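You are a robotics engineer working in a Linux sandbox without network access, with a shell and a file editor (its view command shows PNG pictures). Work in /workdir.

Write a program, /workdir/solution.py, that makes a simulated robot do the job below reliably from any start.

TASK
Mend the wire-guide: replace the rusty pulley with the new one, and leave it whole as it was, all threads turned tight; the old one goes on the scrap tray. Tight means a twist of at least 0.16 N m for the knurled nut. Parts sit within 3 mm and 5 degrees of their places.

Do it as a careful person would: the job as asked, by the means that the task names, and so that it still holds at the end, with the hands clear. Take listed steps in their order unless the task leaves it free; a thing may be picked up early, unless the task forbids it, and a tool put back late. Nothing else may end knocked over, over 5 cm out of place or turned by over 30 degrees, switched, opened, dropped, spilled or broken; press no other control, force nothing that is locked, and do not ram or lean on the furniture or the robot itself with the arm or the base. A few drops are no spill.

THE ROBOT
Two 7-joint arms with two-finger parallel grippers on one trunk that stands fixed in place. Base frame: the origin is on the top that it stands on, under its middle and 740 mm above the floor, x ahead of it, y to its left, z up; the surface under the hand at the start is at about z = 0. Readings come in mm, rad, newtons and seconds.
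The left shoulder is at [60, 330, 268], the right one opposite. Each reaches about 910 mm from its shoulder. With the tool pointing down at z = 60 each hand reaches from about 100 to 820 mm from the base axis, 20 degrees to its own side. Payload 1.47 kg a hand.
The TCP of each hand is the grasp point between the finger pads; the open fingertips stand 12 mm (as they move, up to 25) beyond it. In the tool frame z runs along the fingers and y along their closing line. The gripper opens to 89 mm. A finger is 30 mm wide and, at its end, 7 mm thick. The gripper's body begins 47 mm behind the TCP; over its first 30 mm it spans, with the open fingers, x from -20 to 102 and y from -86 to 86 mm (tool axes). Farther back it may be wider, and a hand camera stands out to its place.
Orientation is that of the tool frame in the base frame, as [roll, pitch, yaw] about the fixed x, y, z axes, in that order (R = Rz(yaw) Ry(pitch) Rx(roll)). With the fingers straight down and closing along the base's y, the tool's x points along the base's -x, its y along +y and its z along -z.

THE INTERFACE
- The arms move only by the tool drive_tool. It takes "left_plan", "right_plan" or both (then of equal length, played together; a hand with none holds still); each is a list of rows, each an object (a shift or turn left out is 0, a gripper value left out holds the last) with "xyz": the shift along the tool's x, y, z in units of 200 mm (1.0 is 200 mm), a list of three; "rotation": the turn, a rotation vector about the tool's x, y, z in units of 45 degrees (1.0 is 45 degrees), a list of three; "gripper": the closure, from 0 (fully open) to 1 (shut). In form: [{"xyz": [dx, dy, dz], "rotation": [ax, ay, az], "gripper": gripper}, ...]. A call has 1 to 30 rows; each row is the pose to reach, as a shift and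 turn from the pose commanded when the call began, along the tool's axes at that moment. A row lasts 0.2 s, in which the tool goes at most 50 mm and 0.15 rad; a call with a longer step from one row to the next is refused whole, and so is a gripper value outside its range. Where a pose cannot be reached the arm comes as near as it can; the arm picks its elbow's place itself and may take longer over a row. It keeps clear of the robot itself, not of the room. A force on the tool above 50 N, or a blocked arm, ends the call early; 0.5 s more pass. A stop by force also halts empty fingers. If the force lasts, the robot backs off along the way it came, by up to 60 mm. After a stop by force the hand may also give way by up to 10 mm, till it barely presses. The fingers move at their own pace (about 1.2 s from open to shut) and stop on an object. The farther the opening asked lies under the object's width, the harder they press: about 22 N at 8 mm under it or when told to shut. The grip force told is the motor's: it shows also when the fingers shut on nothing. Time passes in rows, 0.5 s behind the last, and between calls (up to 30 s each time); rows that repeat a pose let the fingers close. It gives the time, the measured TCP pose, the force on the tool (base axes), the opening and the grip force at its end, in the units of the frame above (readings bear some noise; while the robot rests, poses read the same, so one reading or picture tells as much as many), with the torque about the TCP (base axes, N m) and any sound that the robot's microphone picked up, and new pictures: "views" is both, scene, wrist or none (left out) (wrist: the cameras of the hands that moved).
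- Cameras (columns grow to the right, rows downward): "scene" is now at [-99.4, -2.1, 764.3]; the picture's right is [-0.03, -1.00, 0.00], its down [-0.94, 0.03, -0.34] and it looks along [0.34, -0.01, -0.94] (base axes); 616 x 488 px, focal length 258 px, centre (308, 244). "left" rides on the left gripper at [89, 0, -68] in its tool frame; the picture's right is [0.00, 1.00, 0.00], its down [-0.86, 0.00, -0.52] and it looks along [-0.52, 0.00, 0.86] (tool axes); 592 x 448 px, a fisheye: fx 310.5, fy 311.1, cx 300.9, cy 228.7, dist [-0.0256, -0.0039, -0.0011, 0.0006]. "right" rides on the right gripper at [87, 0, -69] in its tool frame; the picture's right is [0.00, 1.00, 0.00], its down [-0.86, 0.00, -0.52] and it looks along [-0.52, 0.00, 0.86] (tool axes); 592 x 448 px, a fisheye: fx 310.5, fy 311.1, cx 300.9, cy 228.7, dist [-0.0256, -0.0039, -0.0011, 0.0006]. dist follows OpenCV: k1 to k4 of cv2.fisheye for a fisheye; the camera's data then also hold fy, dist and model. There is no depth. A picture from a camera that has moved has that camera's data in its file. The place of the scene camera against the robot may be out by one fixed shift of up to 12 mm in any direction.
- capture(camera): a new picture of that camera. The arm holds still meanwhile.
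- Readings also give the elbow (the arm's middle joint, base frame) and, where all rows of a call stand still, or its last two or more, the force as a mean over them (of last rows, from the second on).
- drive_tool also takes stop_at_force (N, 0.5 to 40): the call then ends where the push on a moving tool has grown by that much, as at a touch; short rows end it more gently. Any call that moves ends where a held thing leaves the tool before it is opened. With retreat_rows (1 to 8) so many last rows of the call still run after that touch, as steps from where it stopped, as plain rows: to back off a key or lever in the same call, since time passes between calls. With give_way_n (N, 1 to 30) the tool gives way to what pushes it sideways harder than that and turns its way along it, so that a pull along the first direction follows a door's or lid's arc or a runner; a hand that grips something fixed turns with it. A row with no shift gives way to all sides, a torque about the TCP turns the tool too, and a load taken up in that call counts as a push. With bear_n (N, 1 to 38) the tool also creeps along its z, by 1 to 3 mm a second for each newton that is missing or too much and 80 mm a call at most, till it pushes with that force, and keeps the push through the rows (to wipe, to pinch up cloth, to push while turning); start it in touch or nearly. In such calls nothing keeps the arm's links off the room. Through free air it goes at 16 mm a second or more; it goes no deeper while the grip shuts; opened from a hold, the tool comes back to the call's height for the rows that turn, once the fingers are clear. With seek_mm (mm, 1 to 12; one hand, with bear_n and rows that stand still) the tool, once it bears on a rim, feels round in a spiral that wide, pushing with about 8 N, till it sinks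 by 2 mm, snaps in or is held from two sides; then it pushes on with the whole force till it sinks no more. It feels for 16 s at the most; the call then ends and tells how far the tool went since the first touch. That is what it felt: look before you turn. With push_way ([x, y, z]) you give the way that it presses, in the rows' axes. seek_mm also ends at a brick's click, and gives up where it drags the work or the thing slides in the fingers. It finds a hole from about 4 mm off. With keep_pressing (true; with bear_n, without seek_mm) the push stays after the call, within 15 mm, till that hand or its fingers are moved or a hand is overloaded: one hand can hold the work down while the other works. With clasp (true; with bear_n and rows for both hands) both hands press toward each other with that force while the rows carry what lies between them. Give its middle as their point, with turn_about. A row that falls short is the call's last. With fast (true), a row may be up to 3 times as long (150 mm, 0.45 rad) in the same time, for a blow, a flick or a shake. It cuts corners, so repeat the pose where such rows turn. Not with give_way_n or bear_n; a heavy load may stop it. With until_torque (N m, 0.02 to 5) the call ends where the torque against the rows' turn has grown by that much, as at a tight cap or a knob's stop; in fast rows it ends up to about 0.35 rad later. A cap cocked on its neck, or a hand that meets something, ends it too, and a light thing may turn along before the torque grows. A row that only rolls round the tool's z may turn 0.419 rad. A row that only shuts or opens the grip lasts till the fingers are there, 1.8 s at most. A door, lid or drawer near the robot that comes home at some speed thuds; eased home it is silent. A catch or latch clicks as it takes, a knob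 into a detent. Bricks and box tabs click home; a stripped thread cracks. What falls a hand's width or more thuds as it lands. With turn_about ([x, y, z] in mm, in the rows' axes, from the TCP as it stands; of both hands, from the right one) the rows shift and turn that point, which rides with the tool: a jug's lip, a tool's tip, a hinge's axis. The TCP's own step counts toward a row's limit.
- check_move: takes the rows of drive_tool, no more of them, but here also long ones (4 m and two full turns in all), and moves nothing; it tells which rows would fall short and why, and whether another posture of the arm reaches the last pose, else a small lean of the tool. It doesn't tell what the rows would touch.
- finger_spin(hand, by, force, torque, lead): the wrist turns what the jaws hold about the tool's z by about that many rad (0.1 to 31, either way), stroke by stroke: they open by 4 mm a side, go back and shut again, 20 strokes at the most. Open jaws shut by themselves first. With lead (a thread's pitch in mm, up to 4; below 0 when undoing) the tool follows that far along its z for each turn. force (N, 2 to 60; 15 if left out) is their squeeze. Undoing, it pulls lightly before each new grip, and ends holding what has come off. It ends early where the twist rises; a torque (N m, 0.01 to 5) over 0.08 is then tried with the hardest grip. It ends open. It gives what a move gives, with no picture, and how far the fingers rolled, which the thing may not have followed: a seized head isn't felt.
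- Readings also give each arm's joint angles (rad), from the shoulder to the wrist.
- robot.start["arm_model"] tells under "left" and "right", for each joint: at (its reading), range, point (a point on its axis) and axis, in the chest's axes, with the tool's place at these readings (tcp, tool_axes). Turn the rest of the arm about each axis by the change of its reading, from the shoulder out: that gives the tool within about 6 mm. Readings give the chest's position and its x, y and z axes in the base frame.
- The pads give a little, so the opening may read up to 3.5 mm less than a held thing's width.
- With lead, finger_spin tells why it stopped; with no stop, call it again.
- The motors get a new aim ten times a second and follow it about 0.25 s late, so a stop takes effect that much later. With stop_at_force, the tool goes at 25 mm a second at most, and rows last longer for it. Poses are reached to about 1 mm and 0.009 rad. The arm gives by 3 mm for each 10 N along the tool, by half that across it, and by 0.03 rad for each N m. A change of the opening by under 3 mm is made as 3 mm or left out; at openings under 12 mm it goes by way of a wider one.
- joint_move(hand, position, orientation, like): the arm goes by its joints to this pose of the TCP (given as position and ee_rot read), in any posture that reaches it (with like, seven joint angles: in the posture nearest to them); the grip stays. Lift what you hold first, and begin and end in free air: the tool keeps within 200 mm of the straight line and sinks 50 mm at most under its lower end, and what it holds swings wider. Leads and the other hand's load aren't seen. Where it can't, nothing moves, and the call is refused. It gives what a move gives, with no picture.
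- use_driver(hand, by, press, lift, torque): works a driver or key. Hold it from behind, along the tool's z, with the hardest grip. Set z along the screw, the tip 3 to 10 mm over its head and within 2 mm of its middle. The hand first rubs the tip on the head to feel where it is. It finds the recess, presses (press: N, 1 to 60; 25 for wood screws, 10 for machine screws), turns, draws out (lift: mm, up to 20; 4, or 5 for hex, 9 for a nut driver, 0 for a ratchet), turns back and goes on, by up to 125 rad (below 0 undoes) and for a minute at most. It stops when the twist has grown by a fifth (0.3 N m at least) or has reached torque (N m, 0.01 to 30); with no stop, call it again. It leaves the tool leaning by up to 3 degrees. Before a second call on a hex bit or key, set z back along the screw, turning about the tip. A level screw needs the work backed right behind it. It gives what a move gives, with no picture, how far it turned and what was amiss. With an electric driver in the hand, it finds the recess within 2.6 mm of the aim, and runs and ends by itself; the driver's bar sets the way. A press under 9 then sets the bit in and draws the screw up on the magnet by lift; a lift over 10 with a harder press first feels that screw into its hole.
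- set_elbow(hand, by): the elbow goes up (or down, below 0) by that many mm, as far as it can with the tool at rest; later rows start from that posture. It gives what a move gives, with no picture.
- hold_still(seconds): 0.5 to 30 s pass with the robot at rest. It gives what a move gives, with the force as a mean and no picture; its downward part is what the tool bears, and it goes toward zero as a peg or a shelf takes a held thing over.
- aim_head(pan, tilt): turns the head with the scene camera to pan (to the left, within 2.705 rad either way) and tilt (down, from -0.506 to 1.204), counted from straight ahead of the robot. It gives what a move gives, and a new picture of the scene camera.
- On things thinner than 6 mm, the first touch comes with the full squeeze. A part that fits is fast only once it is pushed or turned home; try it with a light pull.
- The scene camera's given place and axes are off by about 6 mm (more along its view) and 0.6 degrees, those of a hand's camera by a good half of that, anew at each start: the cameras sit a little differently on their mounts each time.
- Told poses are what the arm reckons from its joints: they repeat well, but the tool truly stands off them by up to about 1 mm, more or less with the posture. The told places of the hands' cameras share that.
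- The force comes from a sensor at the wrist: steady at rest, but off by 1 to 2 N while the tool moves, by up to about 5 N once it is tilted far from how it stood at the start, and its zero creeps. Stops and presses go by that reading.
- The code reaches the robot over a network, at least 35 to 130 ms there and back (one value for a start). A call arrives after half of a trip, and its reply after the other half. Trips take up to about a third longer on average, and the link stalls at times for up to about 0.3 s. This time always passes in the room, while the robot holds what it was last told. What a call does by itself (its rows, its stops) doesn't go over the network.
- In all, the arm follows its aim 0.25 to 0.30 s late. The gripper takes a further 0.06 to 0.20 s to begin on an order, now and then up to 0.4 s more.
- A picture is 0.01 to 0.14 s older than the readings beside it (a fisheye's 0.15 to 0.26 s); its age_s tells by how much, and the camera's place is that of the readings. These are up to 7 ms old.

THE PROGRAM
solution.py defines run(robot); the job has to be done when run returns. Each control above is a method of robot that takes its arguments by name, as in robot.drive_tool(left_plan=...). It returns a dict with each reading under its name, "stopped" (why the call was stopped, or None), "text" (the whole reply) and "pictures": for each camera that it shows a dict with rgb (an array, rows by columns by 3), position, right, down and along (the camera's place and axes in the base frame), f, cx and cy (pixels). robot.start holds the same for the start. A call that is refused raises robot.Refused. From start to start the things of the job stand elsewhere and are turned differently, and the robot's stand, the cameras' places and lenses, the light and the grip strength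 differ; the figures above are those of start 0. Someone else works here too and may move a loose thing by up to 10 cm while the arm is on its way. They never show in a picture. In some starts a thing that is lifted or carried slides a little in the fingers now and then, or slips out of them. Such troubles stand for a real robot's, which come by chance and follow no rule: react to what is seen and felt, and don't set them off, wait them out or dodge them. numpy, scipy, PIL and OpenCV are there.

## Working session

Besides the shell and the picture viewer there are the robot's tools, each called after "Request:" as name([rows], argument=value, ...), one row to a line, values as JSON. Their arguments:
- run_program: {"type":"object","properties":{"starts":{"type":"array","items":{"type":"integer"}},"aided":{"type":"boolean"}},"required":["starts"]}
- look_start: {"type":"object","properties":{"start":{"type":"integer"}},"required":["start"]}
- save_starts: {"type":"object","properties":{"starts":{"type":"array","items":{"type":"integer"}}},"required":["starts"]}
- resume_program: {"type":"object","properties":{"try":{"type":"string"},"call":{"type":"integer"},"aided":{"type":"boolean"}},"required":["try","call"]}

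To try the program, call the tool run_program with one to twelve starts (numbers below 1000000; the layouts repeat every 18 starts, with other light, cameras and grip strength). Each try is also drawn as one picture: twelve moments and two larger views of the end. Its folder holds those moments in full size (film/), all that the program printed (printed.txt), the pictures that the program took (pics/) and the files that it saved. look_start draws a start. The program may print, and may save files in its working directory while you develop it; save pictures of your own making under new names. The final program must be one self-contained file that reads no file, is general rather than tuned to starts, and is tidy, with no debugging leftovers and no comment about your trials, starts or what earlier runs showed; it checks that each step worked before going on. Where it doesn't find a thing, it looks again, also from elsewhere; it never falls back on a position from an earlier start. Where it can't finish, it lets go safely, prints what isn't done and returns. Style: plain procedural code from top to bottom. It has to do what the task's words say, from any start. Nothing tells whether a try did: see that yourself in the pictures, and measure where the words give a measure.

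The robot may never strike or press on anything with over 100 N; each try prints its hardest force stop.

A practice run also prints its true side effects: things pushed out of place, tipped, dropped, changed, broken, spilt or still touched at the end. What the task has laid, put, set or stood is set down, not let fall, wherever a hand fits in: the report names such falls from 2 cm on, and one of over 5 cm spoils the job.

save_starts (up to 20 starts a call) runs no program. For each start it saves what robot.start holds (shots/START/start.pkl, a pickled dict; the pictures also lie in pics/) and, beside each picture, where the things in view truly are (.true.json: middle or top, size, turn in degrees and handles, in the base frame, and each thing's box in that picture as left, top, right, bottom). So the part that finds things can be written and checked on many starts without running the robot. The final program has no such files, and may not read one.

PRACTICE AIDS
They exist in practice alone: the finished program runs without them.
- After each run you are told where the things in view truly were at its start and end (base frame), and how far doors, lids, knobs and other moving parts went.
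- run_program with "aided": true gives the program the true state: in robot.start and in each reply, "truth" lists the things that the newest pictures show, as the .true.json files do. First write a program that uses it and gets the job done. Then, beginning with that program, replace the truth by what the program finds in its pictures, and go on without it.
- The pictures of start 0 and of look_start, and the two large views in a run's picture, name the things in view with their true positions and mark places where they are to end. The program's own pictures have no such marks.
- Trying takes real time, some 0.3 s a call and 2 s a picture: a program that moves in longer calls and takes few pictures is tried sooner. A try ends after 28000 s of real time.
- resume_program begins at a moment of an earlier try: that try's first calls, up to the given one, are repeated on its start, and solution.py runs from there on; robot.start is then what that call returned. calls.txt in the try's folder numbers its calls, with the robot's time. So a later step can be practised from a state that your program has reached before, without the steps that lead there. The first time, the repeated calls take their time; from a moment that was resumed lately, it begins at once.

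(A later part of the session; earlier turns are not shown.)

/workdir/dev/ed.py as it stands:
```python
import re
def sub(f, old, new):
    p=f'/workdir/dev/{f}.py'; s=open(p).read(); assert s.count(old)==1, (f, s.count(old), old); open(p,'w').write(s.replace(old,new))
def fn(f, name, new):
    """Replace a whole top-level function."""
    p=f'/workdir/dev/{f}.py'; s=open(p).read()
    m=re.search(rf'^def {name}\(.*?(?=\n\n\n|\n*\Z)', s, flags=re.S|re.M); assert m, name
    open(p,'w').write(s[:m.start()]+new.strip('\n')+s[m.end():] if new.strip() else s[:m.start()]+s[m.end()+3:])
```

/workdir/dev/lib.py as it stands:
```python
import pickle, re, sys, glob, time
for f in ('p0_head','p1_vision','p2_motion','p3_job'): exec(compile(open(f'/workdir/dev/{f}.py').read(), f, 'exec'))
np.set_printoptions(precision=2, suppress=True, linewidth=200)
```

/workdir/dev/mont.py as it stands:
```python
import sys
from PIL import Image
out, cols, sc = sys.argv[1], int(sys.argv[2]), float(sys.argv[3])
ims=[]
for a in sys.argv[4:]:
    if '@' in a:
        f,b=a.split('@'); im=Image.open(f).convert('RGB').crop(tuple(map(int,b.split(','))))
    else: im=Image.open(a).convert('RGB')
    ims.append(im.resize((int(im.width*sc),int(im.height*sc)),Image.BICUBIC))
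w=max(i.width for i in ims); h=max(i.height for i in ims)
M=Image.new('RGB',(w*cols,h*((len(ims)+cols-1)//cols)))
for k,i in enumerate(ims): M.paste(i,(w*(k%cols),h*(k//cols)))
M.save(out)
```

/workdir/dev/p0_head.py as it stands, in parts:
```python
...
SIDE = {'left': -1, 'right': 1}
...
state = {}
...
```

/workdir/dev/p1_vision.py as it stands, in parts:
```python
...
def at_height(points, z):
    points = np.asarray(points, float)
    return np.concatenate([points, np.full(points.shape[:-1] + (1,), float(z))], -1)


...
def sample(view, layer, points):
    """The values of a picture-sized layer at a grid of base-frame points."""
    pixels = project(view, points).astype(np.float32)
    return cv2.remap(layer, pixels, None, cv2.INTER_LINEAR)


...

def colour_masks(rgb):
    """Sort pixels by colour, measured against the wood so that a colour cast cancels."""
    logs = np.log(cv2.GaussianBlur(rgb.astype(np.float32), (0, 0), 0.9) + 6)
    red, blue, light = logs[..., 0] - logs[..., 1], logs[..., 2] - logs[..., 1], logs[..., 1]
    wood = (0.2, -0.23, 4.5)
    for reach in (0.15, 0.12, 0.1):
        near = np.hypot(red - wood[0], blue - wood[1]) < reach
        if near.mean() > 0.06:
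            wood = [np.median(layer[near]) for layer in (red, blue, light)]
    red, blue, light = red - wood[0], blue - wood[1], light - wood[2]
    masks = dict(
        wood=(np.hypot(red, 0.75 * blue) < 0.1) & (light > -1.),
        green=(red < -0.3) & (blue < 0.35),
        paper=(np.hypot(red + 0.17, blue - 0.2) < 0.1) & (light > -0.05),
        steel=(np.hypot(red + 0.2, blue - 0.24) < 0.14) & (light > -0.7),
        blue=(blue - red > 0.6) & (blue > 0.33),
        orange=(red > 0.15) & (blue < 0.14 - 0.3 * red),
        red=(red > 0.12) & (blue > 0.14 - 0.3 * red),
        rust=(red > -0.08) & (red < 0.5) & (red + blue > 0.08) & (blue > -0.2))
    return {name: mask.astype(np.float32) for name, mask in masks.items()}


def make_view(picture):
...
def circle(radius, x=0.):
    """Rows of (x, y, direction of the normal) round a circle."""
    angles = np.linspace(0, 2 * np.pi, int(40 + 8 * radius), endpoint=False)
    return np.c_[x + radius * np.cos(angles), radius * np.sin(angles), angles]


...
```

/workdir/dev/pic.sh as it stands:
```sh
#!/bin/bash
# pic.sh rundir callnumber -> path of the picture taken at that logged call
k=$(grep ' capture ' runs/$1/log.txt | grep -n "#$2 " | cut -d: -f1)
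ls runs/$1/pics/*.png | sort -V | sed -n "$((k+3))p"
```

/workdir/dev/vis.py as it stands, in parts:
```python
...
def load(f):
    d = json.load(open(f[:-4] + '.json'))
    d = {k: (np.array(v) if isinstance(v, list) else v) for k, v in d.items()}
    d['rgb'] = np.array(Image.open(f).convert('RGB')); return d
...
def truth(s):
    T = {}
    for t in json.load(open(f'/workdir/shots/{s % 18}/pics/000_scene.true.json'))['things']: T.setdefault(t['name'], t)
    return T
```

```bash
cd /workdir; cat > dev/lg.sh <<'E'
#!/bin/bash
# lg.sh RUN PATTERN BEFORE AFTER [maxmatches] : compact log excerpt
grep -v "^      fp " runs/$1/log.txt | grep -m ${5:-1} -B$3 -A$4 "$2" | sed -E 's/ J \[[^]]*\]//; s/; cmd.*(one|lies)//; s/ tray\[[^ ]*//; s/drive //; s/, /,/g; s/ +/ /g' | cut -c1-${W:-150}
E
chmod +x dev/lg.sh; dev/lg.sh 017_start4 "fingers missed" 9 12; echo; dev/lg.sh 017_start8 "fingers missed" 7 12; echo;  dev/lg.sh 017_start11 "fingers missed" 7 12; echo; dev/lg.sh 017_start17 "fingers missed" 7 12
```

```text
put_on bridge
pick bridge right
 #208 341.6 r 6 [260.4,31.7,86.7] [0.002,1.309] F [0.6,0.2,-0.1] M 0.02 w 34.5 0.0 
locate right bridge
 #210 capture right new[170,-30,65]-123/0 bridge[260,31,5]-105/0 nut[212,85,10]0/0 rusty[269,-330,11]-160/0
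 sight bridge 20 -> 0.81 [260.41 31.27 1.31 0. 0. ]
 #211 344.1 r 2 [261.1,32.5,45.5] [0.002,1.309] F [0.9,0.4,0.0] M 0.02 w 34.5 0.0 
 #212 345.5 r 2 stop6 [261.0,31.8,26.4] [0.002,1.309] F [0.7,-0.2,0.2] M 0.01 w 33.9 0.0 
 #213 346.9 r 1 [261.1,32.0,26.6] [0.002,1.309] F [0.8,-0.1,0.0] M 0.01 w 6.4 0.0 
TROUBLE in pick the fingers missed the bridge
TROUBLE in put_on the fingers missed the bridge
let_go
 #214 348.2 r 1 [261.1,32.0,26.5] [0.002,1.309] F [0.8,0.0,0.0] M 0.02 w 16.5 0.0 
 #215 350.6 r 5 stop25 [261.0,31.6,72.4] [0.002,1.309] F [0.8,0.2,-0.4] M 0.01 w 16.5 0.0 
put_on bridge
pick bridge right
 #217 352.1 r 3 [260.6,32.1,86.7] [0.002,1.309] F [0.8,0.0,-0.4] M 0.01 w 34.5 0.1 
locate right bridge
 #219 capture right new[170,-30,65]-123/0 bridge[285,-34,5]-103/0 nut[212,85,10]0/0 rusty[269,-330,11]-160/0
 sight bridge 20 -> 0.04 [274.21 16.07 2.19 0. 0. ]
 sight bridge 130 -> 0.16 [292.01 -25.93 1.64 0. 0. ]
search bridge

 #198 295.3 r 8 [263.1,282.1,88.2] [-0.004,1.311] F [-0.1,0.8,0.9] M 0.0 w 39.2 0.0 
locate right nut
 #200 capture right new[170,170,65]116/0 bridge[170,144,77]-90/0 nut[264,282,10]0/0 rusty[165,-157,11]-114/0
 sight nut 20 -> 0.89 [263.55 281.13 0. 0. 0. ]
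 #201 298.1 r 1 [263.2,281.7,56.8] [-0.004,1.311] F [0.5,0.2,0.3] M 0.0 w 39.2 0.1 
 #202 300.6 r 3 stop6 [262.4,282.0,28.6] [-0.004,1.311] F [0.3,0.2,0.5] M 0.0 w 39.2 0.1 
 #203 302.1 r 1 [263.1,281.7,29.1] [-0.004,1.311] F [0.5,0.1,0.2] M 0.0 w 12.2 0.0 
TROUBLE in pick the fingers missed the nut
TROUBLE in screw_on_nut the fingers missed the nut
let_go
 #204 303.1 r 1 [263.1,281.7,29.0] [-0.004,1.311] F [0.3,0.3,0.6] M 0.0 w 22.4 0.1 
 #205 305.5 r 5 stop25 [262.9,281.6,74.5] [-0.004,1.311] F [0.3,0.4,0.4] M 0.01 w 22.4 0.2 
screw_on_nut
pick nut right
 #207 307.1 r 3 [263.3,281.7,89.3] [-0.004,1.311] F [0.1,0.2,0.6] M -0.01 w 39.2 0.0 
locate right nut
 #209 capture right new[170,170,65]116/0 bridge[170,144,77]-90/0 nut[298,347,10]0/0 rusty[165,-157,11]-114/0
 sight nut 20 -> 0.00 [263.55 281.13 0. 0. 0. ]
 sight nut 130 -> 0.82 [297.15 345.53 0. 0. 0. ]
 #211 310.1 r 4 [296.5,345.2,91.4] [-0.204,1.309] F [0.0,0.2,-0.5] M 0.0 w 39.2 0.0 

 #191 329.4 r 21 [427.7,-157.1,86.4] [0.003,-1.047] F [0.6,-0.1,-0.1] M 0.02 w 53.9 0.0 
locate right new pulley
 #193 capture right new[425,-157,7]137/0 bridge[259,247,5]-105/0 nut[242,169,10]-27/0 rusty[283,-185,11]175/0
 sight new pulley 20 -> 0.78 [ 425.45 -157.71 0. 0. 0. ]
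 #194 331.4 r 1 [427.4,-156.9,49.4] [0.003,-1.047] F [0.8,0.0,-0.3] M 0.01 w 53.9 0.1 
 #195 332.8 r 3 stop6 [426.7,-157.0,26.9] [0.003,-1.047] F [0.3,0.0,-0.1] M 0.02 w 53.9 0.0 
 #196 334.2 r 1 [426.6,-157.0,26.8] [0.003,-1.047] F [0.4,0.0,-0.1] M 0.02 w 27.3 0.0 
TROUBLE in pick the fingers missed the new pulley
TROUBLE in put_on the fingers missed the new pulley
let_go
 #197 335.3 r 1 [426.6,-157.0,26.8] [0.003,-1.047] F [0.4,0.0,0.0] M 0.02 w 37.1 0.0 
 #198 337.7 r 5 stop25 [426.7,-157.2,71.8] [0.003,-1.047] F [0.5,0.1,-0.4] M 0.01 w 37.1 0.0 
put_on new pulley
pick new pulley right
 #200 339.1 r 3 [426.4,-157.0,86.9] [0.003,-1.047] F [0.6,-0.1,-0.4] M 0.02 w 53.9 0.0 
locate right new pulley
 #202 capture right new[422,-250,7]133/0 bridge[259,247,5]-105/0 nut[242,169,10]-27/0 rusty[283,-185,11]175/0
 sight new pulley 20 -> 0.00 [ 425.45 -157.71 -3.14 0. 0. ]
 sight new pulley 130 -> 0.91 [ 421.65 -250.51 0. 0. 0. ]
 #204 343.8 r 13 [423.2,-250.5,87.0] [0.0,0.262] F [0.5,0.2,-0.3] M 0.01 w 53.9 0.1 

 #187 310.1 r 15 [104.2,73.6,87.9] [-0.005,1.567] F [0.0,-0.1,-0.2] M 0.0 w 54.0 0.0 
locate right new pulley
 #189 capture right new[105,74,7]-157/0 bridge[264,-119,5]-75/0 nut[180,95,10]2/0 rusty[224,-369,11]-175/0
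 sight new pulley 20 -> 0.81 [105.21 73.93 0. 0. 0. ]
 #190 312.1 r 1 [104.1,74.9,49.5] [-0.004,1.567] F [-0.1,0.2,-0.3] M 0.01 w 54.0 0.0 
 #191 313.8 r 3 stop6 [104.5,75.2,27.4] [-0.004,1.567] F [0.1,0.2,-0.2] M 0.0 w 54.0 0.1 
 #192 315.2 r 1 [104.6,75.2,27.4] [-0.004,1.567] F [0.1,0.2,-0.2] M -0.01 w 27.2 0.0 
TROUBLE in pick the fingers missed the new pulley
TROUBLE in put_on the fingers missed the new pulley
let_go
 #193 316.4 r 1 [104.5,75.2,27.4] [-0.004,1.567] F [0.0,0.3,-0.2] M 0.0 w 37.2 0.1 
 #194 319.6 r 5 stop25 [104.5,75.1,71.8] [-0.004,1.567] F [0.1,0.2,-0.4] M -0.01 w 37.2 0.0 
put_on new pulley
pick new pulley right
 #196 321.1 r 3 [104.4,74.9,86.8] [-0.004,1.567] F [0.2,0.2,-0.5] M -0.01 w 54.0 0.3 
locate right new pulley
 #198 capture right new[94,165,7]-150/0 bridge[264,-119,5]-75/0 nut[180,95,10]2/0 rusty[224,-369,11]-175/0
 sight new pulley 20 -> 0.00 [105.21 73.93 0. 0. 0. ]
 sight new pulley 130 -> 0.82 [ 94.21 163.53 0. 0. 0. ]
 #200 324.8 r 7 [94.1,164.6,86.6] [0.005,1.044] F [0.0,-0.1,-0.4] M -0.01 w 54.0 0.0 
```

```bash
cd /workdir; dev/lg.sh 017_start4 "search bridge" 0 14; grep survey runs/017_start{4,5,10}/log.txt | cut -c1-200; echo; dev/lg.sh 017_start5 "left the tool" 4 22 2 | cut -c1-130; python3 dev/mont.py /tmp/m.png 3 0.9 $(dev/pic.sh 017_start4 219) $(ls runs/017_start4/pics/*.png | sort -V | tail -1) $(ls runs/017_start5/pics/*.png | sort -V | tail -1)  $(ls runs/017_start10/pics/*.png | sort -V | sed -n '10p;11p;$p')
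```

```text
search bridge
 #221 357.8 r 7 [260.8,32.3,198.4] [-0.002,1.045] F [0.7,0.1,-0.1] M 0.01 w 60.3 0.0 
 #223 capture right new[170,-30,65]-123/0 bridge[285,-34,5]-103/0 nut[212,85,10]0/0 rusty[269,-330,11]-160/0
 sight bridge 200 -> 0.88 [284.61 -34.53 1.34 0. 0. ]
TROUBLE in pick no hand can get at the bridge
TROUBLE in put_on no hand can get at the bridge
let_go
put_on bridge
pick bridge right
search bridge
 #225 362.2 r 4 [284.8,-34.1,198.5] [-0.003,0.817] F [0.3,0.5,-0.2] M 0.02 w 60.3 0.0 
 #227 capture right new[170,-30,65]-123/0 bridge[285,-34,5]-103/0 nut[212,85,10]0/0 rusty[269,-330,11]-160/0
 sight bridge 200 -> 0.83 [285.01 -34.53 1.34 0. 0. ]
TROUBLE in pick no hand can get at the bridge
TROUBLE in put_on no hand can get at the bridge
runs/017_start4/log.txt:survey
runs/017_start4/log.txt:    survey right [168.87 -34.24  -1.43] [ 274.   -330.      0.24] [327.    17.     6.22] [ 92.12 218.43   0.     0.     0.  ]
runs/017_start5/log.txt:survey
runs/017_start5/log.txt:    survey right [171.47  69.57  -1.62] [ 193.   -171.      0.66] [344.    85.     6.15] [261.71 228.33   0.     0.     0.  ]
runs/017_start10/log.txt:survey
runs/017_start10/log.txt:    survey right [168.79  68.    -1.57] [ 283.   -255.      3.12] [357.  97.   0.] [240.1  130.02   0.     0.     0.  ]

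 #84 174.3 r 8 [170.1,70.1,117.5] [0.003,2.618] F [1.8,-1.5,-0.2] M -0.01 w 27.3 28.1 
 #85 175.5 r 2 [169.2,70.4,121.1] [0.002,2.615] F [-0.2,-0.4,-0.7] M -0.01 w 27.3 28.2 
 #87 capture right new[261,227,7]148/0 bridge[170,44,77]-90/0 nut[169,70,103]76/0 rusty[170,70,65]-90/0
 seen_in_hand right -> -4.2843098863227285
 #88 178.5 r 2 stop20 [169.4,71.3,134.2] [0.002,2.613] F [-0.2,-0.5,0.6] M -0.01 w 12.0 0.0 the held thing left the tool
TROUBLE in pick the nut slipped out of the fingers
TROUBLE in take_off the nut slipped out of the fingers
let_go
 #89 179.5 r 1 [169.4,71.3,134.1] [0.002,2.614] F [-0.1,-0.3,-0.1] M -0.01 w 22.1 0.1 
 #90 181.9 r 5 stop25 [169.4,71.2,179.5] [0.001,2.613] F [-0.2,-0.2,-0.2] M -0.01 w 22.1 0.0 
take_off nut
pick nut right
search nut
 #92 185.4 r 13 [170.4,70.8,197.8] [0.003,1.302] F [-0.1,-0.2,-0.2] M 0.0 w 60.1 0.0 
 #94 capture right new[261,227,7]148/0 bridge[170,44,77]-90/0 nut[170,70,99]74/0 rusty[170,70,65]-90/0
 sight nut 200 -> 0.91 [170.09 69.86 0. 89.7 0. ]
 #96 189.4 r 7 [169.9,69.8,177.9] [0.002,1.837] F [-0.4,-0.2,0.0] M -0.01 w 39.9 0.1 
locate right nut
 #98 capture right new[261,227,7]148/0 bridge[170,44,77]-90/0 nut[170,70,99]74/0 rusty[170,70,65]-90/0
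 sight nut 20 -> 0.86 [170.09 70.26 0. 89.7 0. ]
 #99 191.4 r 1 [170.0,70.6,144.8] [0.002,1.836] F [0.1,0.0,-0.5] M -0.01 w 39.9 0.0 
 #100 193.1 r 3 stop6 [170.0,70.5,117.3] [0.002,1.834] F [-0.4,-0.2,0.1] M 0.0 w 39.9 0.1 
unscrew right
 #101 196.5 r 9 [170.1,70.3,117.3] [0.002,-0.53] F [-0.4,-0.5,0.0] M -0.01 w 26.9 27.7 
 #102 198.7 r 8 [169.8,70.4,117.7] [0.0,2.606] F [-0.7,0.3,-0.1] M -0.18 w 27.3 27.3 
 #103 199.7 r 2 [169.9,70.2,121.8] [0.0,2.609] F [-0.2,0.0,-0.8] M -0.01 w 27.3 28.1 
 #105 capture right new[261,227,7]148/0 bridge[170,44,77]-90/0 nut[170,70,103]76/0 rusty[170,70,65]-90/0
--
 #123 capture right new[261,227,7]148/0 bridge[170,44,77]-89/0 nut[272,66,10]-13/0 rusty[170,70,65]-90/0
 seen_in_hand right -> 0.10593205410502307
 #124 225.3 r 3 stop20 [170.5,44.8,127.5] [0.004,1.588] F [-0.1,0.0,-1.2] M -0.01 w 22.1 28.2 
lay_aside right right
 #126 227.2 r 11 [211.7,28.0,142.5] [-0.003,1.476] F [0.0,0.0,-0.2] M -0.01 w 6.3 0.0 the held thing left the tool
TROUBLE in lay_aside the bridge slipped out of the fingers
TROUBLE in take_off the bridge slipped out of the fingers
let_go
 #127 228.6 r 1 [211.9,28.0,142.4] [-0.003,1.476] F [-0.1,-0.1,-0.2] M -0.01 w 16.4 0.2 
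 #128 231.0 r 5 stop25 [211.8,28.3,188.1] [-0.003,1.476] F [-0.1,-0.1,-0.3] M -0.01 w 16.4 0.1 
take_off bridge
pick bridge right
search bridge
 #130 232.8 r 5 [212.1,27.5,197.7] [-0.004,1.214] F [0.1,-0.3,-0.3] M -0.01 w 59.6 0.0 
 #132 capture right new[261,227,7]148/0 bridge[335,3,12]-97/60 nut[276,40,14]50/90 rusty[170,70,65]-90/0
 sight bridge 200 -> 0.43 [330.45 3.27 1.41 0. 0. ]
TROUBLE in pick no hand can get at the bridge
TROUBLE in take_off no hand can get at the bridge
let_go
take_off bridge
pick bridge right
search bridge
 #134 237.1 r 6 [331.0,3.1,198.5] [-0.002,0.887] F [0.0,0.0,-0.3] M -0.01 w 59.6 0.0 
 #136 capture right new[261,227,7]148/0 bridge[335,3,12]-97/60 nut[276,40,14]50/90 rusty[170,70,65]-90/0
 sight bridge 200 -> 0.46 [337.65 3.07 1.46 0. 0. ]
TROUBLE in pick no hand can get at the bridge
TROUBLE in take_off no hand can get at the bridge
```

View /tmp/m.png

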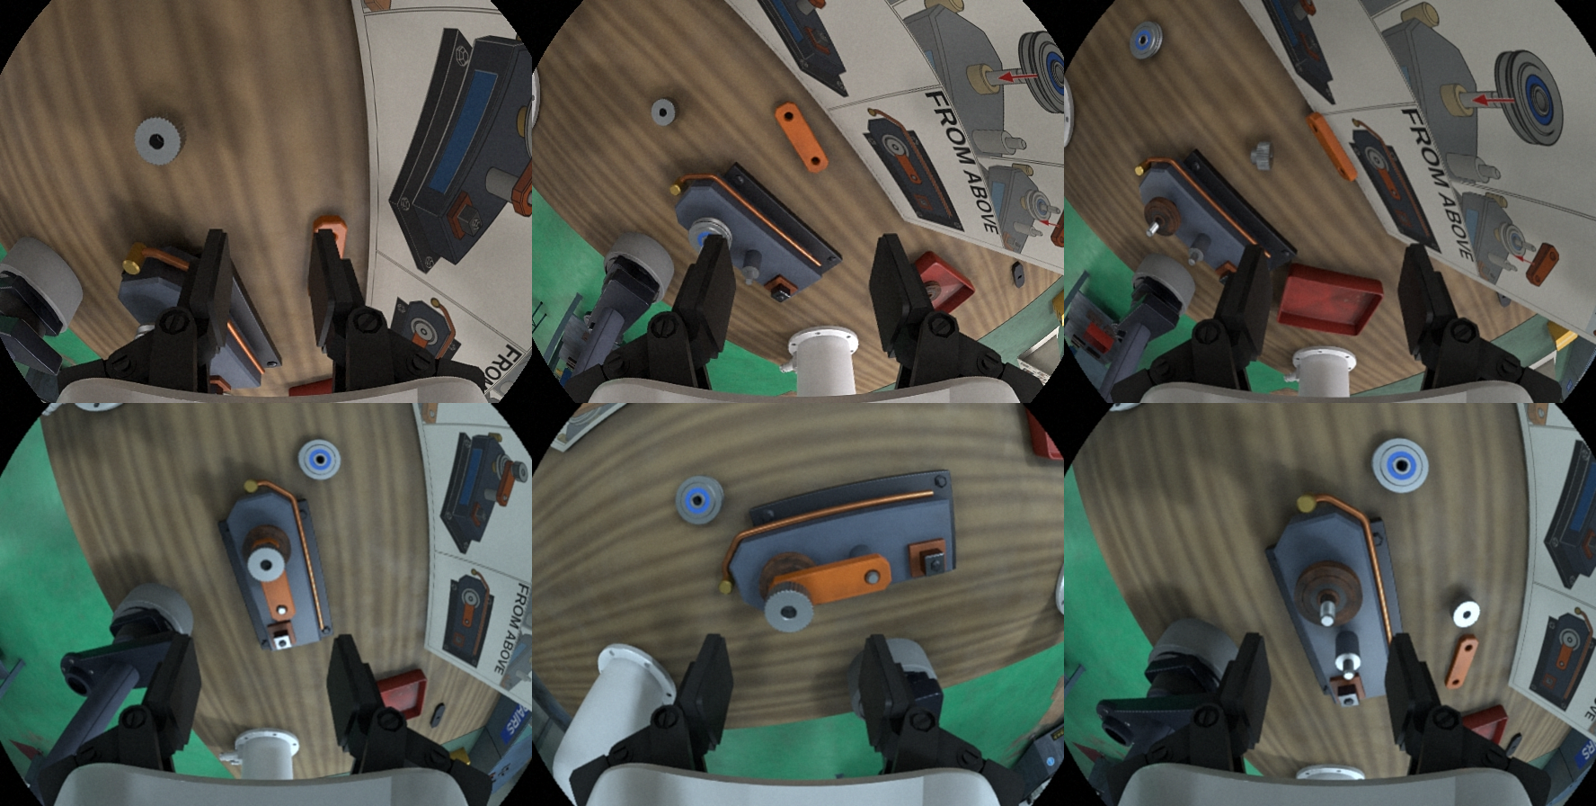

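```bash
cd /workdir; for s in 11 13 9 17; do echo == $s; grep -v "^      fp " runs/017_start$s/log.txt | grep -E "^  #" | grep -v check | grep -B3 -A4 "left the tool" | grep -E "capture|left the tool|stop20|^--" | sed -E 's/ J \[[^]]*\]//; s/the held.*one/SLIP/; s/ tray\[[^ ]*//; s/drive //; s/capture //; s/, /,/g; s/ +/ /g; s/ F \[[^]]*\] M [^ ]*//' | cut -c1-130; done;  dev/lg.sh 017_start16 "does not go down" 12 12
```

```text
== 11
 #211 right new[422,-249,7]133/0 bridge[259,247,5]-105/0 nut[242,169,10]-27/0 rusty[283,-185,11]175/0
 #212 350.9 r 2 stop20 [423.5,-249.2,38.8] [0.0,0.262] w 42.0 24.2 
 #214 352.4 r 22 [422.8,-250.2,128.7] [-0.002,0.26] w 27.3 0.0 SLIP
 #220 right new[425,-264,7]132/0 bridge[259,247,5]-105/0 nut[242,169,10]-27/0 rusty[283,-185,11]175/0
--
 #235 right new[169,70,115]-164/0 bridge[259,247,5]-105/0 nut[242,169,10]-27/0 rusty[283,-185,11]175/0
 #239 383.0 r 3 stop4 [178.6,182.6,55.7] [0.0,1.312] w 27.3 0.1 SLIP
 #245 right new[178,182,7]-180/0 bridge[259,247,5]-105/0 nut[242,169,10]-27/0 rusty[283,-185,11]175/0
--
 #254 right new[178,182,7]-180/0 bridge[259,247,5]-105/0 nut[242,169,10]-27/0 rusty[283,-185,11]175/0
 #255 398.4 r 2 stop20 [178.5,181.0,37.8] [0.0,1.312] w 40.2 24.4 
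 #257 401.4 r 13 [171.6,68.6,140.3] [0.0,1.579] w 27.3 0.1 SLIP
 #263 right new[92,167,7]-174/180 bridge[259,247,5]-105/0 nut[242,169,10]-27/0 rusty[283,-185,11]175/0
--
 #272 right new[92,167,7]-174/180 bridge[259,247,5]-105/0 nut[242,169,10]-27/0 rusty[283,-185,11]175/0
 #273 418.4 r 2 stop20 [93.0,167.0,37.8] [0.0,1.052] w 41.6 23.3 
 #275 420.3 r 14 [98.3,159.4,139.5] [-0.003,1.085] w 27.3 0.0 SLIP
== 13
 #140 right new[199,379,7]108/0 bridge[262,250,5]-105/0 nut[283,173,10]-44/0 rusty[170,170,65]-90/0
 #141 220.4 r 5 stop20 [169.6,170.0,117.0] [-0.004,1.337] w 27.2 0.2 SLIP
 #147 right new[199,379,7]108/0 bridge[262,250,5]-105/0 nut[283,173,10]-44/0 rusty[170,170,65]-88/0
--
 #203 left new[199,379,7]108/0 bridge[262,250,5]-105/0 nut[283,173,10]-44/0 rusty[145,-86,11]-95/0
 #204 293.9 l 2 stop20 [203.2,379.8,41.4] [0.447,0.259] w 41.9 27.6 
 #206 296.2 l 20 [221.6,316.9,89.2] [0.447,-0.024] w 26.9 0.1 SLIP
 #212 left new[161,415,7]-39/180 bridge[262,250,5]-105/0 nut[283,173,10]-44/0 rusty[145,-86,11]-95/0
--
 #291 right new[170,170,65]-107/180 bridge[170,144,77]-90/0 nut[284,173,10]-44/0 rusty[145,-86,11]-95/0
 #292 409.9 r 2 stop20 [284.0,173.1,39.4] [0.002,1.044] w 27.2 27.6 
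 #294 413.5 r 22 [220.1,171.5,142.9] [0.003,2.11] w 12.5 0.1 SLIP heard=thud
 #300 right new[170,170,65]-107/180 bridge[170,144,77]-90/0 nut[225,313,10]0/180 rusty[145,-86,11]-95/0
--
 #491 right new[170,170,65]-107/180 bridge[170,144,77]-90/0 nut[284,167,10]-36/180 rusty[145,-86,11]-95/0
 #492 490.6 r 2 stop20 [287.9,171.9,40.8] [-0.002,1.051] w 27.5 28.1 
 #494 492.3 r 22 [287.3,172.1,125.0] [-0.002,1.051] w 12.8 0.0 SLIP
 #500 right
--
 #509 right new[170,170,65]-107/180 bridge[170,144,77]-90/0 nut[285,171,10]-37/180 rusty[145,-86,11]-95/0
 #510 509.1 r 2 stop20 [287.3,174.6,39.9] [0.0,1.049] w 27.5 28.0 
 #512 510.7 r 22 [286.9,174.4,125.4] [0.0,1.049] w 12.8 0.0 SLIP
 #518 right new[170,170,65]-107/180 bridge[170,144,77]-90/0 nut[291,166,14]-129/90 rusty[145,-86,11]-95/0
== 9
 #86 right new[99,128,7]11/0 bridge[170,144,77]-90/0 nut[172,171,104]80/1 rusty[170,170,65]-90/0
 #87 177.2 r 2 stop20 [170.9,170.9,132.3] [-0.003,-3.096] w 27.2 27.5 
 #89 181.7 r 22 [274.2,170.5,147.5] [0.0,1.237] w 12.5 0.0 SLIP heard=thud
 #95 right new[99,128,7]11/0 bridge[170,144,77]-90/0 nut[261,170,10]-19/0 rusty[170,170,65]-90/0
--
 #140 right new[99,128,7]11/0 bridge[263,249,5]-105/0 nut[284,171,10]-48/0 rusty[170,170,65]-90/0
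 #141 243.8 r 5 stop20 [169.4,169.5,126.7] [-0.003,1.33] w 40.8 28.2 
 #143 247.9 r 16 [140.3,-103.1,141.1] [0.152,1.065] w 27.2 0.0 SLIP heard=thud
 #149 right new[99,128,7]11/0 bridge[263,249,5]-105/0 nut[284,171,10]-48/0 rusty[140,-121,11]-98/0
== 17
 #251 391.8 r 2 stop20 [179.6,94.0,39.3] [0.005,1.31] w 27.2 27.1 
 #255 right new[170,-30,65]-119/0 bridge[170,-56,77]-89/0 nut[176,-32,113]85/11 rusty[224,-369,11]-175/0
 #257 401.5 r 17 [178.4,82.2,141.9] [0.002,1.461] w 12.5 0.1 SLIP heard=thud
 #263 right new[170,-30,65]-119/0 bridge[170,-56,77]-89/0 nut[178,145,10]-6/0 rusty[224,-369,11]-175/0
 #241 356.4 r 7 stop4 [170.9,41.3,123.5] [-0.003,1.578] F [0.1,-0.3,0.5] M 0.0 w 22.0 28.1 TOUCH
 #242 362.4 r 3 bear8 seek4 [170.0,44.8,101.9] [0.03,1.576] F [0.2,0.5,-1.1] M 0.0 w 22.0 27.6 it sank and bears again,or is held from two sides the r
 #243 363.3 r 1 [170.2,44.8,102.0] [0.028,1.576] F [0.1,0.3,-0.3] M 0.0 w 22.0 28.1 
 #244 364.5 r 6 stop5 [170.1,44.9,101.7] [0.022,1.576] F [0.0,0.1,-1.3] M -0.01 w 22.0 27.9 TOUCH
 #245 365.3 r 1 [170.1,44.9,101.9] [0.022,1.576] F [-0.1,0.1,-1.1] M -0.01 w 22.0 28.1 
 #246 366.7 r 6 stop8 [170.2,45.0,100.6] [0.032,1.576] F [-0.1,0.1,-0.7] M 0.0 w 22.0 27.8 TOUCH
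 #247 367.5 r 1 [170.1,45.0,101.5] [0.021,1.576] F [0.0,0.1,-1.4] M -0.01 w 22.0 27.9 
 #248 368.9 r 5 stop11 [170.0,45.4,100.8] [0.028,1.576] F [0.0,-0.2,0.2] M 0.0 w 22.0 27.8 TOUCH
 #249 369.7 r 1 [170.0,45.4,100.8] [0.028,1.576] F [0.0,-0.3,0.1] M -0.01 w 22.0 28.1 
 #250 371.2 r 5 stop14 [170.0,45.5,100.8] [0.028,1.576] F [0.0,-0.4,0.3] M 0.0 w 22.0 28.1 TOUCH
 #251 372.0 r 1 [170.0,45.5,100.8] [0.028,1.576] F [0.1,0.0,-0.1] M -0.01 w 22.0 27.9 
 #252 373.5 r 5 stop14 [170.0,45.4,100.8] [0.028,1.576] F [-0.1,-0.4,0.6] M 0.0 w 22.0 28.3 TOUCH
TROUBLE in slide_on the bridge does not go down on its seat
TROUBLE in put_on the bridge does not go down on its seat
let_go
 #253 375.9 r 5 stop25 [169.4,45.2,145.3] [0.028,1.576] F [-0.1,0.6,-1.3] M 0.0 w 22.0 27.7 
lay_aside right right
 #255 380.0 r 13 [219.9,177.9,72.4] [-0.009,1.309] F [-0.1,0.0,-1.1] M 0.0 w 22.0 28.3 
 #256 380.8 r 1 [219.9,177.5,59.4] [-0.007,1.307] F [-0.1,0.1,-1.7] M 0.0 w 22.0 27.1 
 #257 382.5 r 3 stop4 [220.0,177.2,32.4] [-0.007,1.309] F [0.2,0.2,-1.2] M 0.0 w 22.0 27.7 
 #258 384.0 r 9 stop3 [220.1,177.6,29.8] [-0.007,1.309] F [0.2,0.3,-0.2] M 0.0 w 22.0 27.9 TOUCH
 #259 386.0 r 4 [220.1,177.1,85.2] [-0.007,1.307] F [0.1,0.1,-0.1] M 0.0 w 34.3 0.1 
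locate right bridge
 #261 capture right new[170,70,65]75/0 bridge[220,177,5]-105/0 nut[283,73,10]-45/0 rusty[151,-179,11]-136/0
 sight bridge 20 -> 0.82 [220.5 178.53 1.31 0. 0. ]
```

```bash
cd /workdir
grep -A22 "^measure_axle" runs/017_start10/log.txt | grep -E "fp|capture" | cut -c1-90 | head -12; grep -m4 "fp rusty" runs/017_start10/log.txt; ls shots | wc -l; cat > /tmp/c.py <<'E'
exec(open('dev/lib.py').read())
sys.path.insert(0,'dev'); from vis import load
def wood_of(rgb):
    logs = np.log(cv2.GaussianBlur(rgb.astype(np.float32), (0, 0), 0.9) + 6)
    red, blue, light = logs[..., 0] - logs[..., 1], logs[..., 2] - logs[..., 1], logs[..., 1]
    wood = (0.2, -0.23, 4.5)
    for reach in (0.15, 0.12, 0.1):
        near = np.hypot(red - wood[0], blue - wood[1]) < reach
        if near.mean() > 0.06:
            wood = [np.median(layer[near]) for layer in (red, blue, light)]
    return np.array(wood), near.mean(), np.dstack([red,blue,light])
fs=sorted(glob.glob('runs/017_start10/pics/*.png'),key=lambda f:int(f.split('/')[-1].split('_')[0]))
for f in fs[9:13]+fs[-2:]:
    p=load(f); w,m,L=wood_of(p['rgb']); v=make_view(p)
    o=[np.median(sample(v,L,at_height(circle(r)[None,:,:2]+(170,70),z))[0],0)-w for r,z in ((8.8,101),(17.5,69.5))]
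    print(f[-14:],w,round(m,2),*o)
E
python3 /tmp/c.py
```

```text
  #36 capture right new[240,132,7]145/0 bridge[170,44,77]-90/0 nut[170,70,92]-90/0 rusty[1
      fp nut 101.0 20 0.16 [173.99  84.     0.  ]
  #40 capture right new[240,132,7]145/0 bridge[170,44,77]-90/0 nut[170,70,92]-90/0 rusty[1
      fp nut 101.0 20 0.76 [177.79  71.8    0.  ]
  #71 capture right new[240,132,7]145/0 bridge[170,44,77]-90/0 nut[170,70,92]-90/0 rusty[1
      fp nut 101.0 20 0.12 [176.44  80.83   0.  ]
  #75 capture right new[240,132,7]145/0 bridge[170,44,77]-90/0 nut[170,70,92]-90/0 rusty[1
      fp nut 101.0 20 0.76 [178.04  71.63   0.  ]
      fp rusty pulley 72.0 20 0.10 [169.91  70.67   0.  ]
      fp rusty pulley 14.0 20 0.03 [184.91  88.87   0.  ]
      fp rusty pulley 60.0 20 0.07 [167.31  65.67   0.  ]
      fp rusty pulley 72.0 130 0.08 [158.91 -22.13   0.  ]
18
/045_right.png [ 0.2  -0.23  4.5 ] 0.0 [-0.32  0.3   0.24] [-0.28  0.29  0.09]
/050_right.png [ 0.04 -0.17  4.6 ] 0.53 [-0.18  0.23  0.09] [ 0.25 -0.1  -0.07]
/074_right.png [ 0.2  -0.23  4.5 ] 0.0 [-0.25  0.23  0.46] [-0.18  0.2  -0.03]
/079_right.png [ 0.2  -0.23  4.5 ] 0.01 [-0.32  0.29  0.42] [-0.31  0.29 -0.04]
/727_right.png [ 0.04 -0.17  4.73] 0.49 [-0.01 -0.01 -0.06] [ 0.    0.07 -0.48]
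/731_right.png [ 0.2  -0.23  4.5 ] 0.01 [-0.36  0.37 -0.13] [-0.24  0.26 -0.33]
```

Request:
save_starts(starts=[100,101,102,103,104,105,106,107,108,109,110,111,112,113,114,115,116,117,118,119])

```text
shots/100: start.pkl, pics/000_scene.true.json, pics/000_right.true.json, pics/000_left.true.json
shots/101: start.pkl, pics/000_scene.true.json, pics/000_right.true.json, pics/000_left.true.json
shots/102: start.pkl, pics/000_scene.true.json, pics/000_right.true.json, pics/000_left.true.json
shots/103: start.pkl, pics/000_scene.true.json, pics/000_right.true.json, pics/000_left.true.json
shots/104: start.pkl, pics/000_scene.true.json, pics/000_right.true.json, pics/000_left.true.json
start 105: the simulator could not run this start; take another
shots/106: start.pkl, pics/000_scene.true.json, pics/000_right.true.json, pics/000_left.true.json
shots/107: start.pkl, pics/000_scene.true.json, pics/000_right.true.json, pics/000_left.true.json
shots/108: start.pkl, pics/000_scene.true.json, pics/000_right.true.json, pics/000_left.true.json
shots/109: start.pkl, pics/000_scene.true.json, pics/000_right.true.json, pics/000_left.true.json
shots/110: start.pkl, pics/000_scene.true.json, pics/000_right.true.json, pics/000_left.true.json
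shots/111: start.pkl, pics/000_scene.true.json, pics/000_right.true.json, pics/000_left.true.json
shots/112: start.pkl, pics/000_scene.true.json, pics/000_right.true.json, pics/000_left.true.json
shots/113: start.pkl, pics/000_scene.true.json, pics/000_right.true.json, pics/000_left.true.json
shots/114: start.pkl, pics/000_scene.true.json, pics/000_right.true.json, pics/000_left.true.json
shots/115: start.pkl, pics/000_scene.true.json, pics/000_right.true.json, pics/000_left.true.json
shots/116: start.pkl, pics/000_scene.true.json, pics/000_right.true.json, pics/000_left.true.json
shots/117: start.pkl, pics/000_scene.true.json, pics/000_right.true.json, pics/000_left.true.json
shots/118: start.pkl, pics/000_scene.true.json, pics/000_right.true.json, pics/000_left.true.json
shots/119: start.pkl, pics/000_scene.true.json, pics/000_right.true.json, pics/000_left.true.json
```

```bash
cd /workdir; cat > /tmp/e.py <<'E'
import sys; sys.path.insert(0,'/workdir/dev')
from ed import *
sub('p1_vision', '''    wood = (0.2, -0.23, 4.5)
    for reach in (0.15, 0.12, 0.1):
        near = np.hypot(red - wood[0], blue - wood[1]) < reach
        if near.mean() > 0.06:
            wood = [np.median(layer[near]) for layer in (red, blue, light)]
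''','''    wood = wood_colour(red, blue, light)
''')
sub('p1_vision', 'def colour_masks(', '''def wood_colour(red, blue, light):
    """The commonest warm colour of a picture: that of the bench, whatever the camera's cast."""
    weights = np.exp(6 * (red - blue)) * (light > 3.3) * (np.hypot(red - 0.2, blue + 0.23) < 0.38)
    counts, reds, blues = np.histogram2d(red.ravel(), blue.ravel(), 65, [(-0.65, 0.65)] * 2,
                                         weights=weights.ravel())
    row, column = np.unravel_index(cv2.GaussianBlur(counts, (0, 0), 1.5).argmax(), counts.shape)
    wood = reds[row], blues[column]
    for reach in (0.12, 0.1):
        near = np.hypot(red - wood[0], blue - wood[1]) < reach
        wood = [np.median(layer[near]) for layer in (red, blue, light)]
    return wood


def colour_masks(''')
E
python3 /tmp/e.py; cat > /tmp/c.py <<'E'
exec(open('dev/lib.py').read())
from PIL import Image
def w_of(f):
    rgb=np.array(Image.open(f).convert('RGB'))
    logs = np.log(cv2.GaussianBlur(rgb.astype(np.float32), (0, 0), 0.9) + 6)
    return wood_colour(logs[..., 0] - logs[..., 1], logs[..., 2] - logs[..., 1], logs[..., 1])
for d in sorted(glob.glob('runs/017*')+glob.glob('runs/015_start1*')+['runs/015_start2']):
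    print(d[5:],end=' ')
    for h in SIDE:
        W=np.array([w_of(f) for f in glob.glob(d+f'/pics/*{h}.png')]); m=np.median(W,0)
        print(m, '%.2f'%abs(W-m)[:,:2].max(),end=' ')
    print()
for s in range(100,120): print(s,*[np.array(w_of(f'shots/{s}/pics/000_{h}.png')) for h in SIDE], end='\n' if s%2 else ' | ')
E
python3 /tmp/c.py; nproc
```

```text
015_start1 [ 0.18 -0.23  4.53] 0.02 [ 0.17 -0.23  4.56] 0.01 
015_start12 [ 0.19 -0.22  4.59] 0.01 [ 0.21 -0.23  4.37] 0.28 
015_start14 [ 0.15 -0.21  4.77] 0.02 [ 0.14 -0.22  4.74] 0.02 
015_start15 [ 0.2  -0.26  4.58] 0.01 [ 0.21 -0.28  4.32] 0.02 
015_start16 [ 0.23 -0.27  4.71] 0.01 [ 0.23 -0.27  4.57] 0.02 
015_start17 [ 0.21 -0.23  4.56] 0.01 [ 0.2  -0.24  4.47] 0.01 
015_start2 [ 0.17 -0.19  4.61] 0.01 [ 0.16 -0.19  4.39] 0.02 
017_start10 [ 0.18 -0.24  4.6 ] 0.01 [ 0.03 -0.15  4.66] 0.02 
017_start11 [ 0.16 -0.22  4.62] 0.02 [ 0.18 -0.21  4.59] 0.02 
017_start13 [ 0.14 -0.19  4.59] 0.03 [ 0.13 -0.18  4.56] 0.31 
017_start16 [ 0.23 -0.27  4.73] 0.02 [ 0.23 -0.28  4.52] 0.02 
017_start17 [ 0.21 -0.23  4.58] 0.01 [ 0.2  -0.24  4.45] 0.01 
017_start3 [ 0.18 -0.21  4.51] 0.00 [ 0.2  -0.21  4.24] 0.29 
017_start4 [ 0.17 -0.23  4.52] 0.18 [ 0.17 -0.22  4.52] 0.01 
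017_start5 [ 0.16 -0.24  4.49] 0.01 [ 0.16 -0.22  4.38] 0.01 
017_start7 [ 0.18 -0.27  4.61] 0.01 [ 0.17 -0.25  4.43] 0.02 
017_start8 [ 0.15 -0.21  4.41] 0.01 [ 0.16 -0.21  4.46] 0.29 
017_start9 [ 0.18 -0.23  4.83] 0.02 [ 0.21 -0.26  4.55] 0.27 
100 [ 0.22 -0.26  4.57] [ 0.2  -0.24  4.73] | 101 [ 0.26 -0.3   4.47] [ 0.16 -0.21  4.76]
102 [ 0.17 -0.24  4.62] [ 0.17 -0.25  4.84] | 103 [ 0.16 -0.2   4.44] [ 0.1  -0.18  4.76]
104 [ 0.24 -0.25  4.5 ] [ 0.19 -0.24  4.86] | 2Traceback (most recent call last):
  File "/tmp/c.py", line 13, in <module>
    for s in range(100,120): print(s,*[np.array(w_of(f'shots/{s}/pics/000_{h}.png')) for h in SIDE], end='\n' if s%2 else ' | ')
                                                ~~~~^^^^^^^^^^^^^^^^^^^^^^^^^^^^^^^
  File "/tmp/c.py", line 4, in w_of
    rgb=np.array(Image.open(f).convert('RGB'))
                 ~~~~~~~~~~^^^
    fp = builtins.open(filename, "rb")
FileNotFoundError: [Errno 2] No such file or directory: 'shots/105/pics/000_left.png'
```

```bash
cd /workdir; cat > /tmp/c2.py <<'E'
exec(open('/tmp/c.py').read().split('for d in')[0])
bad=[]
for d,h in (('015_start12','right'),('017_start13','right'),('017_start3','right'),('017_start4','left'),('017_start8','right'),('017_start9','right')):
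    fs=glob.glob(f'runs/{d}/pics/*{h}.png'); W=np.array([w_of(f) for f in fs]); m=np.median(W,0)
    for f,w in zip(fs,W):
        if abs(w-m)[:2].max()>0.05: print(f,w); bad.append(f)
for s in range(106,120): print(s,*[np.array(w_of(f'shots/{s}/pics/000_{h}.png')) for h in SIDE], end='\n' if s%2 else ' | ')
import os; os.system('python3 dev/mont.py /tmp/m.png 3 0.6 '+' '.join(bad[:6]))
E
python3 /tmp/c2.py; python3 - <<'E'
import json
for s in (100,10,118,108,0):
    print(s,[(t['name'][:6],t['centre'][:2],t['yaw']) for t in json.load(open(f'/workdir/shots/{s}/pics/000_scene.true.json'))['things'] if t['name'] in('new pulley','scrap tray','leaflet')])
E
```

```text
runs/015_start12/pics/025_right.png [ 0.49 -0.42  4.66]
runs/017_start13/pics/610_right.png [ 0.43 -0.37  4.5 ]
runs/017_start13/pics/779_right.png [ 0.43 -0.37  4.5 ]
runs/017_start13/pics/693_right.png [ 0.43 -0.37  4.65]
runs/017_start13/pics/025_right.png [ 0.41 -0.37  4.85]
runs/017_start3/pics/025_right.png [ 0.49 -0.4   4.55]
runs/017_start4/pics/000_left.png [ 0.   -0.05  4.9 ]
runs/017_start8/pics/025_right.png [ 0.45 -0.4   4.74]
runs/017_start9/pics/025_right.png [ 0.47 -0.45  4.78]
106 [ 0.17 -0.21  4.6 ] [ 0.16 -0.22  4.83] | 107 [ 0.21 -0.27  4.63] [ 0.24 -0.29  4.68]
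108 [ 0.14 -0.23  4.37] [ 0.18 -0.23  4.75] | 109 [ 0.16 -0.19  4.64] [ 0.16 -0.2   4.43]
110 [ 0.2  -0.27  4.53] [ 0.21 -0.26  4.86] | 111 [ 0.12 -0.18  4.52] [ 0.14 -0.2   4.78]
112 [ 0.14 -0.18  4.75] [ 0.17 -0.18  4.68] | 113 [ 0.23 -0.26  4.43] [ 0.15 -0.21  4.67]
114 [ 0.18 -0.22  4.56] [ 0.19 -0.23  4.7 ] | 115 [ 0.17 -0.2   4.46] [ 0.17 -0.17  4.78]
116 [ 0.21 -0.22  4.35] [ 0.15 -0.19  4.75] | 117 [ 0.15 -0.19  4.46] [ 0.16 -0.2   4.63]
118 [ 0.14 -0.15  4.57] [ 0.15 -0.18  4.69] | 119 [ 0.16 -0.18  4.41] [ 0.18 -0.18  4.79]
100 [('new pu', [240.0, 132.0], 145.0), ('scrap ', [296.0, -255.0], 92.0), ('leafle', [455.0, 57.0], -91.0), ('leafle', [751.0, -330.0], 90.0)]
10 [('new pu', [240.0, 132.0], 145.0), ('scrap ', [296.0, -255.0], 92.0), ('leafle', [455.0, 57.0], -91.0)]
118 [('new pu', [240.0, 132.0], 145.0), ('scrap ', [296.0, -255.0], 92.0), ('leafle', [455.0, 57.0], -91.0), ('leafle', [751.0, -330.0], 90.0)]
108 [('new pu', [74.0, 225.0], 178.0), ('scrap ', [203.0, -198.0], -145.0), ('leafle', [474.0, 82.0], -86.0)]
0 [('new pu', [74.0, 225.0], 178.0), ('scrap ', [203.0, -198.0], -145.0), ('leafle', [474.0, 82.0], -86.0)]
```

View /tmp/m.png

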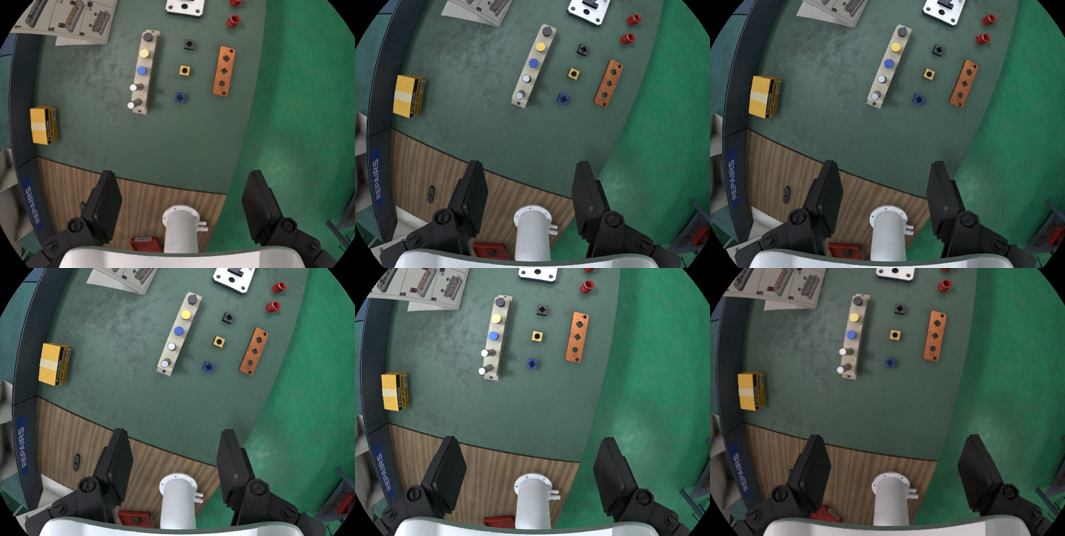

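```bash
cd /workdir; cat > /tmp/e.py <<'E'
import sys; sys.path.insert(0,'/workdir/dev')
from ed import *
sub('p1_vision', '''    weights = np.exp(6 * (red - blue)) * (light > 3.3) * (np.hypot(red - 0.2, blue + 0.23) < 0.38)
''','''    likely = (light > 3.3) & (np.hypot(red - 0.18, blue + 0.23) < 0.3)
    weights = likely * np.exp(5 * np.minimum(red - blue, 0.35))
''')
E
python3 /tmp/e.py; sed -i 's/^for s in range(100,120).*//' /tmp/c.py; sed -i "s/glob.glob(d+f'\/pics\/\*{h}.png')/glob.glob(d+f'\/pics\/*{h}.png') if '000_' not in f/" /tmp/c.py; python3 /tmp/c.py | awk '{print $0}' | grep -oE "\] [0-9.]+" | sort | uniq -c; python3 - <<'E'
import sys,glob,pickle; sys.path.insert(0,'/workdir/dev')
from vis import *
np.set_printoptions(precision=2,suppress=True)
for d in sorted(glob.glob('/workdir/runs/01[57]_start*')):
    s=int(d.split('start')[-1]); T=truth(s)['leaflet']; L=pickle.load(open(d+'/state.pkl','rb'))['leaflet']
    a=np.radians(T['yaw']+90); n=np.array([np.cos(a),np.sin(a)]); t=np.array([-n[1],n[0]])
    o=L[:2]-T['centre'][:2]
    print(s,'%.0f %.0f %.1f'%(o@n+96.5,o@t,np.degrees((L[2]-a+np.pi)%(2*np.pi)-np.pi)),end=' | ')
E
```

```text
      1 ] 0.00
     16 ] 0.01
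     18 ] 0.02
      1 ] 0.03
1 -4 -1 0.6 | 12 -2 9 -1.3 | 14 16 14 -4.5 | 15 1 3 0.2 | 16 0 -11 1.4 | 17 4 1 0.2 | 2 8 5 -2.9 | 3 7 -2 2.3 | 9 3 -3 0.4 | 10 -2 38 1.0 | 11 3 3 -0.4 | 13 5 6 -1.1 | 16 0 -11 1.4 | 17 4 1 0.2 | 3 7 -1 2.3 | 4 6 -4 0.1 | 5 -1 -1 -0.6 | 7 5 3 0.4 | 8 17 13 -6.0 | 9 3 -3 0.4 | 
```

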